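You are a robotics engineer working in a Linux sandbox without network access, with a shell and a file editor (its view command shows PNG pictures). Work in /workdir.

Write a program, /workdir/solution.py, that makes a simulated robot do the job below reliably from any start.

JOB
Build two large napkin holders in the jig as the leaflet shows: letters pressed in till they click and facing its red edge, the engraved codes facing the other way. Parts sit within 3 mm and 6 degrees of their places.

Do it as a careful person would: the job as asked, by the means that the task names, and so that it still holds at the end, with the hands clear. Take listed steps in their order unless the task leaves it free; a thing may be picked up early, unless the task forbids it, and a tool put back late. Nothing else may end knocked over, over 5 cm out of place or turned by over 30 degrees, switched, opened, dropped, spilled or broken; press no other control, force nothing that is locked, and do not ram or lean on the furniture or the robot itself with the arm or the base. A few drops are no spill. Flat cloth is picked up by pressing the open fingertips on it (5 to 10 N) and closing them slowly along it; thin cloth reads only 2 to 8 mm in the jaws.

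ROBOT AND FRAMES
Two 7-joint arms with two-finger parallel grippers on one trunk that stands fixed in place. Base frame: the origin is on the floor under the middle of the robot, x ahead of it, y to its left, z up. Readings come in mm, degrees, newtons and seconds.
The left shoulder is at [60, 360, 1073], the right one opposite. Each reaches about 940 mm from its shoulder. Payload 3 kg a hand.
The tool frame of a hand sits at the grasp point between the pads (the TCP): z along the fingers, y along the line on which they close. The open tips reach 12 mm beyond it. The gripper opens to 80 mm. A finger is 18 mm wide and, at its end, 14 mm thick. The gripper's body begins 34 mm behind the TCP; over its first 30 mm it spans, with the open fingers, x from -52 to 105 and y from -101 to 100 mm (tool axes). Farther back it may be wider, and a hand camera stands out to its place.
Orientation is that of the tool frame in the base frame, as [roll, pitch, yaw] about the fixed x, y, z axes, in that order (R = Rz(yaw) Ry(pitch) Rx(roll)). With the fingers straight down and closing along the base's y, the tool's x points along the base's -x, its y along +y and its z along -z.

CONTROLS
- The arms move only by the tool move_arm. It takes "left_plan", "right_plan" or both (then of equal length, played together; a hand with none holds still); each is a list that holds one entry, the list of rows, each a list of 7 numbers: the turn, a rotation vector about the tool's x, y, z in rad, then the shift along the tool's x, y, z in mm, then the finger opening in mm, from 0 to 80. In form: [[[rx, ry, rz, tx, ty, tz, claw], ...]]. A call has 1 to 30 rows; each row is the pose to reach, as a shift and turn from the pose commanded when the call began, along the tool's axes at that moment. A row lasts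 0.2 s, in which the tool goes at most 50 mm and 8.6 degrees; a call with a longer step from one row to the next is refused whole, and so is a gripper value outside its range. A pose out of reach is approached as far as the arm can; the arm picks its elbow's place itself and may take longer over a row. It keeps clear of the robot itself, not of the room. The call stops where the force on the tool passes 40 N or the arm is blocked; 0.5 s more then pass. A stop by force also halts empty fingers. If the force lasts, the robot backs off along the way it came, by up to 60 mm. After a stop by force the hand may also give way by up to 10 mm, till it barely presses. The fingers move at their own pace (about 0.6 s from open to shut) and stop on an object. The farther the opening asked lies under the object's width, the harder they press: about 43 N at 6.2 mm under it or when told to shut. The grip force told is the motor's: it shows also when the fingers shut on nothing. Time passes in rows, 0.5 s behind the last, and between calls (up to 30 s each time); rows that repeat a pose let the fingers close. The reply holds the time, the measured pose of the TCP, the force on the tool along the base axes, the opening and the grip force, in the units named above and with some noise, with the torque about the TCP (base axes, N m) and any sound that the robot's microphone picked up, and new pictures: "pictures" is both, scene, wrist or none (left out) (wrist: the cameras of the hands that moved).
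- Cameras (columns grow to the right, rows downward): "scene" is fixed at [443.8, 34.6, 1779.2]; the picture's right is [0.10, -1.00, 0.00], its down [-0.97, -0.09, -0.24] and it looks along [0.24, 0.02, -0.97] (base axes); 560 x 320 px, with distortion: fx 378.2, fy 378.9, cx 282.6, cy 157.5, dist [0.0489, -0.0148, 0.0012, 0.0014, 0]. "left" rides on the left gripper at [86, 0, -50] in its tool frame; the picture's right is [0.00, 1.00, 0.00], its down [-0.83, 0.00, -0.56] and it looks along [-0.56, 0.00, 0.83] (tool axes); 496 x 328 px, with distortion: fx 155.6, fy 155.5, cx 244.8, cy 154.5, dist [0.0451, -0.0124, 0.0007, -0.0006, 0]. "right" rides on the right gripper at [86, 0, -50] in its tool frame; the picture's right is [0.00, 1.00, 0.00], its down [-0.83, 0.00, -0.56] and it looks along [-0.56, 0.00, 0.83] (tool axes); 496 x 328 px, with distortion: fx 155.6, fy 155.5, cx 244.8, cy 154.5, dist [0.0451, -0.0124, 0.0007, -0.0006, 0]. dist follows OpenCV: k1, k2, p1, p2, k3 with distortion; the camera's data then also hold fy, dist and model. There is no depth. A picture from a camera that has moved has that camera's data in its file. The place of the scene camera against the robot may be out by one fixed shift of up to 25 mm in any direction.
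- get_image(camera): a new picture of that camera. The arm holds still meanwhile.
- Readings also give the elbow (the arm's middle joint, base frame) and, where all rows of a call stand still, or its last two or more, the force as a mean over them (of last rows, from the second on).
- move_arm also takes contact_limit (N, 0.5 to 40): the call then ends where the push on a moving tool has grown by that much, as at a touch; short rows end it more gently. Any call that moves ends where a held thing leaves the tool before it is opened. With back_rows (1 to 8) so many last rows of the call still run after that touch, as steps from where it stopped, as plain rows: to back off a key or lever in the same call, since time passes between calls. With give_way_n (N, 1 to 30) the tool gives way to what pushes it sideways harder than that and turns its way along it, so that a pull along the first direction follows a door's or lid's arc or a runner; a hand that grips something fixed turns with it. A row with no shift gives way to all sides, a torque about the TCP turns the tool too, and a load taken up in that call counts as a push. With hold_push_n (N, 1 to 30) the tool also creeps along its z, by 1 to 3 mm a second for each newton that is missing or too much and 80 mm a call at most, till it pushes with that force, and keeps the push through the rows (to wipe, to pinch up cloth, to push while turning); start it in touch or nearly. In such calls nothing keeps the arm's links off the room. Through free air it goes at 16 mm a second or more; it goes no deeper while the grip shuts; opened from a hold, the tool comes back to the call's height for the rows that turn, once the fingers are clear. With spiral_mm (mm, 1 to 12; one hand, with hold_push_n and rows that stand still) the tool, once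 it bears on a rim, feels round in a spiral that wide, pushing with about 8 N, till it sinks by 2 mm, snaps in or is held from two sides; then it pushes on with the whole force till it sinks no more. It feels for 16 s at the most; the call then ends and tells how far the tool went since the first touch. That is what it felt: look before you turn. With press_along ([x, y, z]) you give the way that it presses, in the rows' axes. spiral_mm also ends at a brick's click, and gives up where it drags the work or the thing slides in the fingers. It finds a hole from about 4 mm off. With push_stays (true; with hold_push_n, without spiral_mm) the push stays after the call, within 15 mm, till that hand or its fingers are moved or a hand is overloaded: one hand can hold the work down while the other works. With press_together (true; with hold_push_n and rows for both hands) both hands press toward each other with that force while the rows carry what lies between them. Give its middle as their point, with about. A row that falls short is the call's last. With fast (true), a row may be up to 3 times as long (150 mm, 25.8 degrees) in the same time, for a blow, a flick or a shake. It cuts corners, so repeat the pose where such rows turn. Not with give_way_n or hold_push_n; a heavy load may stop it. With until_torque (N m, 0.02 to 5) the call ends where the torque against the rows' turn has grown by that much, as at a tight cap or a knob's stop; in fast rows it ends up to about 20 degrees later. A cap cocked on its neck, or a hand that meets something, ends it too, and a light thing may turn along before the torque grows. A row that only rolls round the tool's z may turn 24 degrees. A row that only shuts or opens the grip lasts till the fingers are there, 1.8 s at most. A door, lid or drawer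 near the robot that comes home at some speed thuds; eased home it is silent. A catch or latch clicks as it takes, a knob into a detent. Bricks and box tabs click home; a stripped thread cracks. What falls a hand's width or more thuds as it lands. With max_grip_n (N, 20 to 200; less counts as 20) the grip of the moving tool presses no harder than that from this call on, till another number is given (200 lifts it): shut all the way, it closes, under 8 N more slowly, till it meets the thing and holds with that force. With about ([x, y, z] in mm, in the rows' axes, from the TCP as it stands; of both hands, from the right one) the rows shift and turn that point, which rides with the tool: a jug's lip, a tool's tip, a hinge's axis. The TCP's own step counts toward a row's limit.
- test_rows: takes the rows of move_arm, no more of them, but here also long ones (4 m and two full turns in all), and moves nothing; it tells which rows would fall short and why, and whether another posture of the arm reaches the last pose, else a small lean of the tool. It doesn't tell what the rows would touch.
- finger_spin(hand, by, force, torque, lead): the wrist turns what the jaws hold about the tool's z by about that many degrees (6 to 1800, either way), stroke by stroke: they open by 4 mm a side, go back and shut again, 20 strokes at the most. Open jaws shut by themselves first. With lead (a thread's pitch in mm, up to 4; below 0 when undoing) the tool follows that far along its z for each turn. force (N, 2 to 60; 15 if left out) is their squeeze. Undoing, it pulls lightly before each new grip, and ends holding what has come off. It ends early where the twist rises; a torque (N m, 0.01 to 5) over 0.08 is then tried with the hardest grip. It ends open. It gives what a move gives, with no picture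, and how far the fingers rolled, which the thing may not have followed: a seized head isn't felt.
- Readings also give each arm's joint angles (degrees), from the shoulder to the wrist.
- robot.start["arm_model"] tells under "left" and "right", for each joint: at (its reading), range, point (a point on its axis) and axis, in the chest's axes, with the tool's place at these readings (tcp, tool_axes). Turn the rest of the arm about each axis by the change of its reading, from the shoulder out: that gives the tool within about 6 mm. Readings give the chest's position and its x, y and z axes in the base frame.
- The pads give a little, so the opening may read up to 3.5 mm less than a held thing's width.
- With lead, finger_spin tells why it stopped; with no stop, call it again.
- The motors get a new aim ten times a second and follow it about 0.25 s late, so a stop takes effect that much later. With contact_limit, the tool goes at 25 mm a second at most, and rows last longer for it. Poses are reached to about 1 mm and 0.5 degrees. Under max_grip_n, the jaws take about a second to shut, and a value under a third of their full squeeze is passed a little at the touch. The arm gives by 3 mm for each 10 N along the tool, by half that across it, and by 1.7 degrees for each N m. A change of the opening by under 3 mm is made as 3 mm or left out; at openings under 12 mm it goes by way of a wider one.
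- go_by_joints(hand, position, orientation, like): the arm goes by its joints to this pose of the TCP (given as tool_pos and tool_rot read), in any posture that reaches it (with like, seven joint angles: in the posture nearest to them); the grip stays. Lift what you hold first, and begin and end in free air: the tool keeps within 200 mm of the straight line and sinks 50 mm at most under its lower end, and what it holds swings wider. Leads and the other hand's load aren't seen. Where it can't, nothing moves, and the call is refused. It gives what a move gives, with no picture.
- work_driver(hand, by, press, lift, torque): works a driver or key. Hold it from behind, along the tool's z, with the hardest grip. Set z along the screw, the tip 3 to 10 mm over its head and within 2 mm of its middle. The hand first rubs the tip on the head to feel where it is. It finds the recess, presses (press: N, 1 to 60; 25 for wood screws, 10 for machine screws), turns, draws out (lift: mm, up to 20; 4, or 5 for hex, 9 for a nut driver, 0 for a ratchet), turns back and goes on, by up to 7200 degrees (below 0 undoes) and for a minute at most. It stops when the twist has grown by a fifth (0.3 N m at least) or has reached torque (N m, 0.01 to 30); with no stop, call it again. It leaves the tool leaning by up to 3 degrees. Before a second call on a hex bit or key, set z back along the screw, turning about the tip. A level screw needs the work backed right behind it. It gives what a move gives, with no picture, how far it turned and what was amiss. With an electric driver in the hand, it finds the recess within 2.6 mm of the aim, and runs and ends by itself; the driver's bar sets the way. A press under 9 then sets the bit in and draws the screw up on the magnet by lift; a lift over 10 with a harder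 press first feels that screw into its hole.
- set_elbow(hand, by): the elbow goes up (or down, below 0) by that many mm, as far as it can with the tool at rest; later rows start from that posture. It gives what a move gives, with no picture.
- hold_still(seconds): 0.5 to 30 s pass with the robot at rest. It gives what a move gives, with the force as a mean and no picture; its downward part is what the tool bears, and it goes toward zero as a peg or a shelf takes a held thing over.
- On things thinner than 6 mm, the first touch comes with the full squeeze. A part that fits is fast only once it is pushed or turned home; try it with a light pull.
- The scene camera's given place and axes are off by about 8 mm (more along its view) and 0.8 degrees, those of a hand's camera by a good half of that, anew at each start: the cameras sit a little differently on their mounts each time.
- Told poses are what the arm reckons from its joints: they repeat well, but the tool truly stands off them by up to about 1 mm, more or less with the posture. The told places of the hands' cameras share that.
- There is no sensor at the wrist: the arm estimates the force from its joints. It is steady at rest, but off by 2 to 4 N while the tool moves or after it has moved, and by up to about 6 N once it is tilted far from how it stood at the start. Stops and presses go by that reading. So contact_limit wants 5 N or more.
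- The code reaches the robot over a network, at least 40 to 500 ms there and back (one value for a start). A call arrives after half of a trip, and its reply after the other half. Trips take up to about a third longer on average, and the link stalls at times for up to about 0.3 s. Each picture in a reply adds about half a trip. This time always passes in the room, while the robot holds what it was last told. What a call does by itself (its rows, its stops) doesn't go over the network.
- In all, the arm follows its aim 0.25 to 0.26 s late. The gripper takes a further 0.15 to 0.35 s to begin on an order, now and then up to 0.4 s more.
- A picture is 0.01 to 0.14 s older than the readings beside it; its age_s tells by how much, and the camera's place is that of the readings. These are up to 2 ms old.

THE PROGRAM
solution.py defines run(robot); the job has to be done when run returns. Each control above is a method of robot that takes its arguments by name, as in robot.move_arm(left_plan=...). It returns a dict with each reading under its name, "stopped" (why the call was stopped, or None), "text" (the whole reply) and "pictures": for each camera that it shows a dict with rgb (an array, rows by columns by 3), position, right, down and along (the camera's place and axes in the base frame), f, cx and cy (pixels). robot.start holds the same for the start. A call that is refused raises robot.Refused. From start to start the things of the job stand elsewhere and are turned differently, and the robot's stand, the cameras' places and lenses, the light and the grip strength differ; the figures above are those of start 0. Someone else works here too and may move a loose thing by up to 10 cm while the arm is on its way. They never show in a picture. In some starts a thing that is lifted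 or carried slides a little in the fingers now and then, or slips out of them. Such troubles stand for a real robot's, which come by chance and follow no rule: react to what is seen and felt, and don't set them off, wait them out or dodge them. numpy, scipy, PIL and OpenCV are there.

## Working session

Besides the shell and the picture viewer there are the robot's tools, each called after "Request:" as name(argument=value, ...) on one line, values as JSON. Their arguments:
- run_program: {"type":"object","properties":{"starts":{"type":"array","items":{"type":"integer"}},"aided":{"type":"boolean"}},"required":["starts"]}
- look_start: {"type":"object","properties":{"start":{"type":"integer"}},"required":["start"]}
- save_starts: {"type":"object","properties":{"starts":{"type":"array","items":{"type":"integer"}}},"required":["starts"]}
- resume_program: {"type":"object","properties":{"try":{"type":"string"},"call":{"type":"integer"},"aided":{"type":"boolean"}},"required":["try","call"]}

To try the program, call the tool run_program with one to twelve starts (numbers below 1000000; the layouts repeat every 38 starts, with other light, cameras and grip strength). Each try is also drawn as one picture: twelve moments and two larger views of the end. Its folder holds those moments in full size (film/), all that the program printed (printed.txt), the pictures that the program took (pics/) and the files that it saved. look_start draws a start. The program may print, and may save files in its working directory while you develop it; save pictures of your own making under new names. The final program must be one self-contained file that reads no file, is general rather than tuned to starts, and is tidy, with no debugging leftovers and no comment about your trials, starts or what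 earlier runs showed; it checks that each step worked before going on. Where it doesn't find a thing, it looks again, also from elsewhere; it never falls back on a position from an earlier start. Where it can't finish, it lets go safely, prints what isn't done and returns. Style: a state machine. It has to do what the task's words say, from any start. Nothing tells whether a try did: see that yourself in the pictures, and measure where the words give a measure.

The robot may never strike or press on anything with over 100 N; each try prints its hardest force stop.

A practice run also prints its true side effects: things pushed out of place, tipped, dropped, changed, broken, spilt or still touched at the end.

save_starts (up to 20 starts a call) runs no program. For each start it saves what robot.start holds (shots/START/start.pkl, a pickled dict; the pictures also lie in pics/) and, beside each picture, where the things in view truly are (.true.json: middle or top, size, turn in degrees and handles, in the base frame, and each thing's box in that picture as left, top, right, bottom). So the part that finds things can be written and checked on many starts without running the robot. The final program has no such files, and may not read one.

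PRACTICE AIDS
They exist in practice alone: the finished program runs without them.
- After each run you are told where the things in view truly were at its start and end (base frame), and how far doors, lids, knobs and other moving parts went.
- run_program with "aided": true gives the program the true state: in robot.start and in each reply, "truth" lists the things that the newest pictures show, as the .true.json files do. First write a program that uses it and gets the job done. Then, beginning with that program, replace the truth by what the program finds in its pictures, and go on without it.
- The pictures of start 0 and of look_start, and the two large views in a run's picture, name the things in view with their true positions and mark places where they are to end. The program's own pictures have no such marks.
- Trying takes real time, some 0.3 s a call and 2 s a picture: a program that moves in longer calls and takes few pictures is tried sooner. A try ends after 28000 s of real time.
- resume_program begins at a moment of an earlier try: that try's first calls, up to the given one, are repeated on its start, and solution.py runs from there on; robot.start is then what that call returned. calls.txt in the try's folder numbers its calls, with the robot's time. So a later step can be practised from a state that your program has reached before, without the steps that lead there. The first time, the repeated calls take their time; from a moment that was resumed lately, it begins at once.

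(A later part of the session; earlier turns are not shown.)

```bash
    def pins(self):
        """Where the pins stand on the back."""
        return DRILLED.holes[list(self.holes)] - (*self.seat, THICKNESS)


GLYPHS = (
    Glyph('first 8', DIGIT_8, (105, -197.5), (-23.12, -20.84), (4, 5), (0, 8.8, 4.6, -28), 19.25, (0.5, 0), False),
    Glyph('5', DIGIT_5, (157, -197.5), (-0.73, -20.9), (6, 7), (-0.5, 12.6, 1.9, -24), 18.8, (1.5, 3.5), True),
    Glyph('last 8', DIGIT_8, (53, -197.5), (21.9, -20.84), (8, 9), (0, 7.7, 3.3, -28), 19.25, (1, 3), True),
    Glyph('K', LETTER_K, (141, -129.5), (-20.32, 24.74), (0, 1), (-3.95, -6.4, 4.5, 9), 26.7, (1, 0), False),
    Glyph('N', LETTER_N, (69, -129.5), (19.27, 24.47), (2, 3), (0, -2, 2.4, 7), 38.55, (1.5, 1.5), True, (8.2, -11.5)),
)
TRIES = ((0, 0.3), (0, 1.4), (0, -0.8), (1.2, 0.3), (-1.2, 0.3))       # offsets at which the pins are tried on the holes
LIGHT_GRIP = 20


class Character(Part):
    def __init__(self, kit, glyph):
        self.glyph, self.plate = glyph, kit.front
        self.rails = kit.place(*glyph.tray, TRAY_TOP)
        self.pin = shift(*glyph.pins[0] - (0, 0, PIN_LENGTH / 2))
        self.gripped = None
        super().__init__(kit, glyph.name, glyph.shape, self.rails @ shift(*glyph.moved), kit.front)
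        if glyph.moved:
            self.pose, self.status = self.rails, Status.ASTRAY

    @property
    def seat(self):
        return self.plate.pose @ shift(*self.glyph.seat, THICKNESS)

    def turning_place(self):
        return self.kit.place(100, -150, 62)

    def find(self):
        arm, shape = self.arm, self.shape
        self.plate.stand_by()
        pinch = arm.pinch(*self.glyph.pinch)
        camera = apply(pinch, arm.camera[:3, 3])
        arm.grip(0)
        place, views = self.home, []
        for spot in ((0, 32, 62), (0, 75, 62)) if self.glyph.digit else ((0, 0, 125), (0, 45, 115)):
            arm.travel(place @ shift(*(spot - camera)) @ pinch, 0 if views or arm.aim[2, 3] < 870 else 870)
            views.append(arm.look())
            if len(views) == 1:
                guesses = [place] + [pose for _, pose in views[0].search(shape, place, 12, range(-24, 25, 6), 2.0)[:2]]
                place = max((Fit(shape, views, guess, FLAT) for guess in guesses), key=lambda fit: fit.share).pose
        self.accept(Fit(shape, views, place, LYING[:5] + (2,)), 0.6)

    def take(self):
        """Feels the height of the face, and pinches the character from its rails."""
        arm, glyph = self.arm, self.glyph
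        _, v, _, tilt = glyph.pinch
        pinch = arm.pinch(*glyph.pinch)
        place = arm.touch(levelled(self.pose), 0 if glyph.digit else v, tilt)
        arm.grip(glyph.width + (17 if self.shape is LETTER_K else 11))
        arm.move(raised(place, 8) @ pinch)
        arm.settle(place @ pinch, (0.35, 0.35, 0.2))
        arm.grip(glyph.width - 0.55)
        error = to_vector(pinch @ inv(arm.pose) @ place)
        note('grip', error)
        arm.seize(self, place, glyph.width, LIGHT_GRIP)
        arm.held = self.gripped = inv(pinch) @ shift(0, *error[4:])
        arm.move(raised(arm.aim, 30), step=15)

    def put_back(self):
        """Lays the held character on its rails."""
        arm = self.arm
        place = self.home @ inv(arm.held)
        arm.travel(raised(place, 10), 0)
        arm.lean(raised(place, 0.5), 1)
        arm.release(self.glyph.width + 12, Status.WAITING)
        arm.move(raised(arm.aim, 30))

    def measure_hold(self, view):
        """Checks that the character is still near where it was gripped, and notes where it is."""
        arm = self.arm
        pose = arm.pose @ self.gripped
        if self.glyph.digit:
            pin = pose @ self.pin @ turn('x', -90)
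            quality, seen = view.search(PIN, pin, 5, (0,), 5.0)[0]
            error = to_vector(inv(pose) @ seen @ inv(pin) @ pose)
            good, held = quality > 0.4 and np.abs(error).max() < 1.3, shift(error[3], 0, error[5])
        else:
            fit = Fit(self.shape, [view], pose, FLAT, 10)
            quality, error = fit.share, to_vector(inv(pose) @ fit.pose)
            slid = np.abs(error).max() > 1.3
            good, held = quality > (0.6 if slid else 0.4) and np.abs(error).max() < 6, from_vector(error * (0, 0, slid, 1, slid, 0))
        note('in hand', error[2:], quality, arm.opening)
        if not good:
            raise Failed('it has slid in the fingers')
        arm.held = self.gripped @ held

    def presented(self, w, u=0.0, v=0.0, roll=0.0):
        """The arm's pose with the held character's face that far from the plate at its upper pin."""
        pitch, yaw = self.glyph.askew
        plate = self.plate.leaning(self.plate.pose, min(self.plate.lean(self.plate.pose), 1.0))
        place = placed(plate, apply(self.seat, (u, v, w - THICKNESS))) @ turn('z', roll)
        return place @ self.pin @ turn('xy', (-pitch, yaw)) @ inv(self.pin) @ inv(self.arm.held)

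    def install(self):
        """Takes the held character to the plate and presses it in till it clicks."""
        arm, plate = self.arm, self.plate
        arm.swing(self.turning_place(), up=True)
        arm.move(self.presented(70))
        plate.pose = plate.see(arm.look())
        arm.move(self.presented(50))
        plate.back()
        clicks = arm.clicks
        for u, v in TRIES:
            arm.move(self.presented(30), step=8)
            view = arm.look()
            self.measure_hold(view)
            plate.pose = plate.see(view, (-0.5, 1.5))
            arm.grip(0, LIGHT_GRIP if self.glyph.beside else 200)
            arm.settle(self.presented(12.5, u, v), 0.3)
            note('before', u, v, truths(arm)[-1:])
            rest = arm.force
            arm.lean(self.presented(8.5, u, v), 1)
            if not self.glyph.beside:
                self.push(lambda w: self.presented(w, u, v), 6.5, rest, 26)
            elif self.hang(u, v, rest):
                self.press_home(rest)
                break
            if arm.clicks > clicks:
                arm.lean(self.presented(5.5, u, v))
                arm.release(self.glyph.width + 9, Status.FITTED)
                break
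            arm.move(self.presented(14, u, v), step=3)
        else:
            raise Failed('its pins did not find their holes')
        if arm.clicks == clicks:
            raise Failed('it did not click')
        self.pose, self.status = self.seat, Status.FITTED
        self.back_off()

    def hang(self, u, v, rest):
        """Pushes the held character lightly, and wiggles it where it sticks.
        True if it is then deep enough to stay in its holes."""
        arm, w, wiggled = self.arm, 6.0, False
        for _ in range(4):
            arm.lean(self.presented(w, u, v), 1)
            force = (rest - arm.force)[0]
            plate = self.plate.see(arm.look(), (-2, 0), 0.5)
            depth = apply(inv(plate) @ arm.pose @ arm.held, (*self.pin[:2, 3], 0))[2]
            note('hang', w, 'force', force, 'kin', apply(inv(self.plate.pose) @ arm.pose @ arm.held, (*self.pin[:2, 3], 0))[2], 'depth', depth)
            if depth < 7.2 or force > 4 and (wiggled or not 7.6 < depth < 9.5):
                break
            if force > 4:
                roll, wiggled = 1.5 if self.glyph.digit else 0.8, True
                arm.play([self.presented(w, u, v, roll * way) for way in (1, 1, 1, -1, -1, -1, 1, 1, -1, -1, 0)])
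            else:
                w -= min(depth - 6, 2.5)
        return depth < (7.8 if self.glyph.digit else 8)

    def press_home(self, rest):
        """Lets go of the hung character and at once presses on it with the right fingertip."""
        arm, digit = self.arm, self.glyph.digit
        opening, clicks = self.glyph.width + 4.5, arm.clicks
        tips = shift(2, 2.5 * digit, -THICKNESS) @ turn('y', 4) @ arm.pinch(-opening / 2 - 13, 0, 0, -33 if digit else 5)

        def pose_at(w, u=0.0):
            return self.seat @ shift(u, 0, w) @ tips

        back = self.drawn_back(12, (9 if digit else -9, 0, 12))
        arm.unload(Status.ASTRAY)
        arm.play([arm.aim, back, back, *line(back, pose_at(12)), pose_at(12), pose_at(7), pose_at(5.5)], opening)
        self.push(pose_at, 4, rest, 32)
        for u in (2.5, -2.5):
            if arm.clicks == clicks:
                arm.lean(pose_at(3.5), 3)
                arm.lean(pose_at(3.5, u), 1)
                self.push(lambda w: pose_at(w, u), 2, rest, 32)
        arm.lean(pose_at(5.5), 3)

    def push(self, pose_at, start, rest, limit):
        """Goes toward the plate step by step, till a click or that force."""
        arm, clicks = self.arm, self.arm.clicks
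        trace = []  # note
        for w in np.arange(start, -25, -1.5):
            moved = arm.play([pose_at(w)] * 3)
            trace.append('%.0f' % (rest - arm.force)[0])  # note
            if not moved or arm.clicks > clicks or (rest - arm.force)[0] > limit:
                break
        note('push', *trace, 'w', w, 'click' * (arm.clicks > clicks), arm.stopped or '')

    def drawn_back(self, w, point=(0, 0, 0)):
        """The arm's pose, moved away from the plate till that point of the tool is at least that far from it."""
        plate, aim = self.plate.pose, self.arm.aim
        return shift(*plate[:3, 2] * max(w - apply(inv(plate) @ aim, point)[2], 0)) @ aim

    def back_off(self):
        """Takes both hands away from the plate and turns the arm's hand down again."""
        arm = self.arm
        if not arm.turned_up:
            return super().back_off()
        arm.move(self.drawn_back(28), step=3)
        arm.move(self.drawn_back(55))
        self.plate.free()
        arm.move(self.drawn_back(80))
        note('end', truths(arm))
        arm.swing(self.turning_place(), up=False)
E
```

```text
(no output)
```

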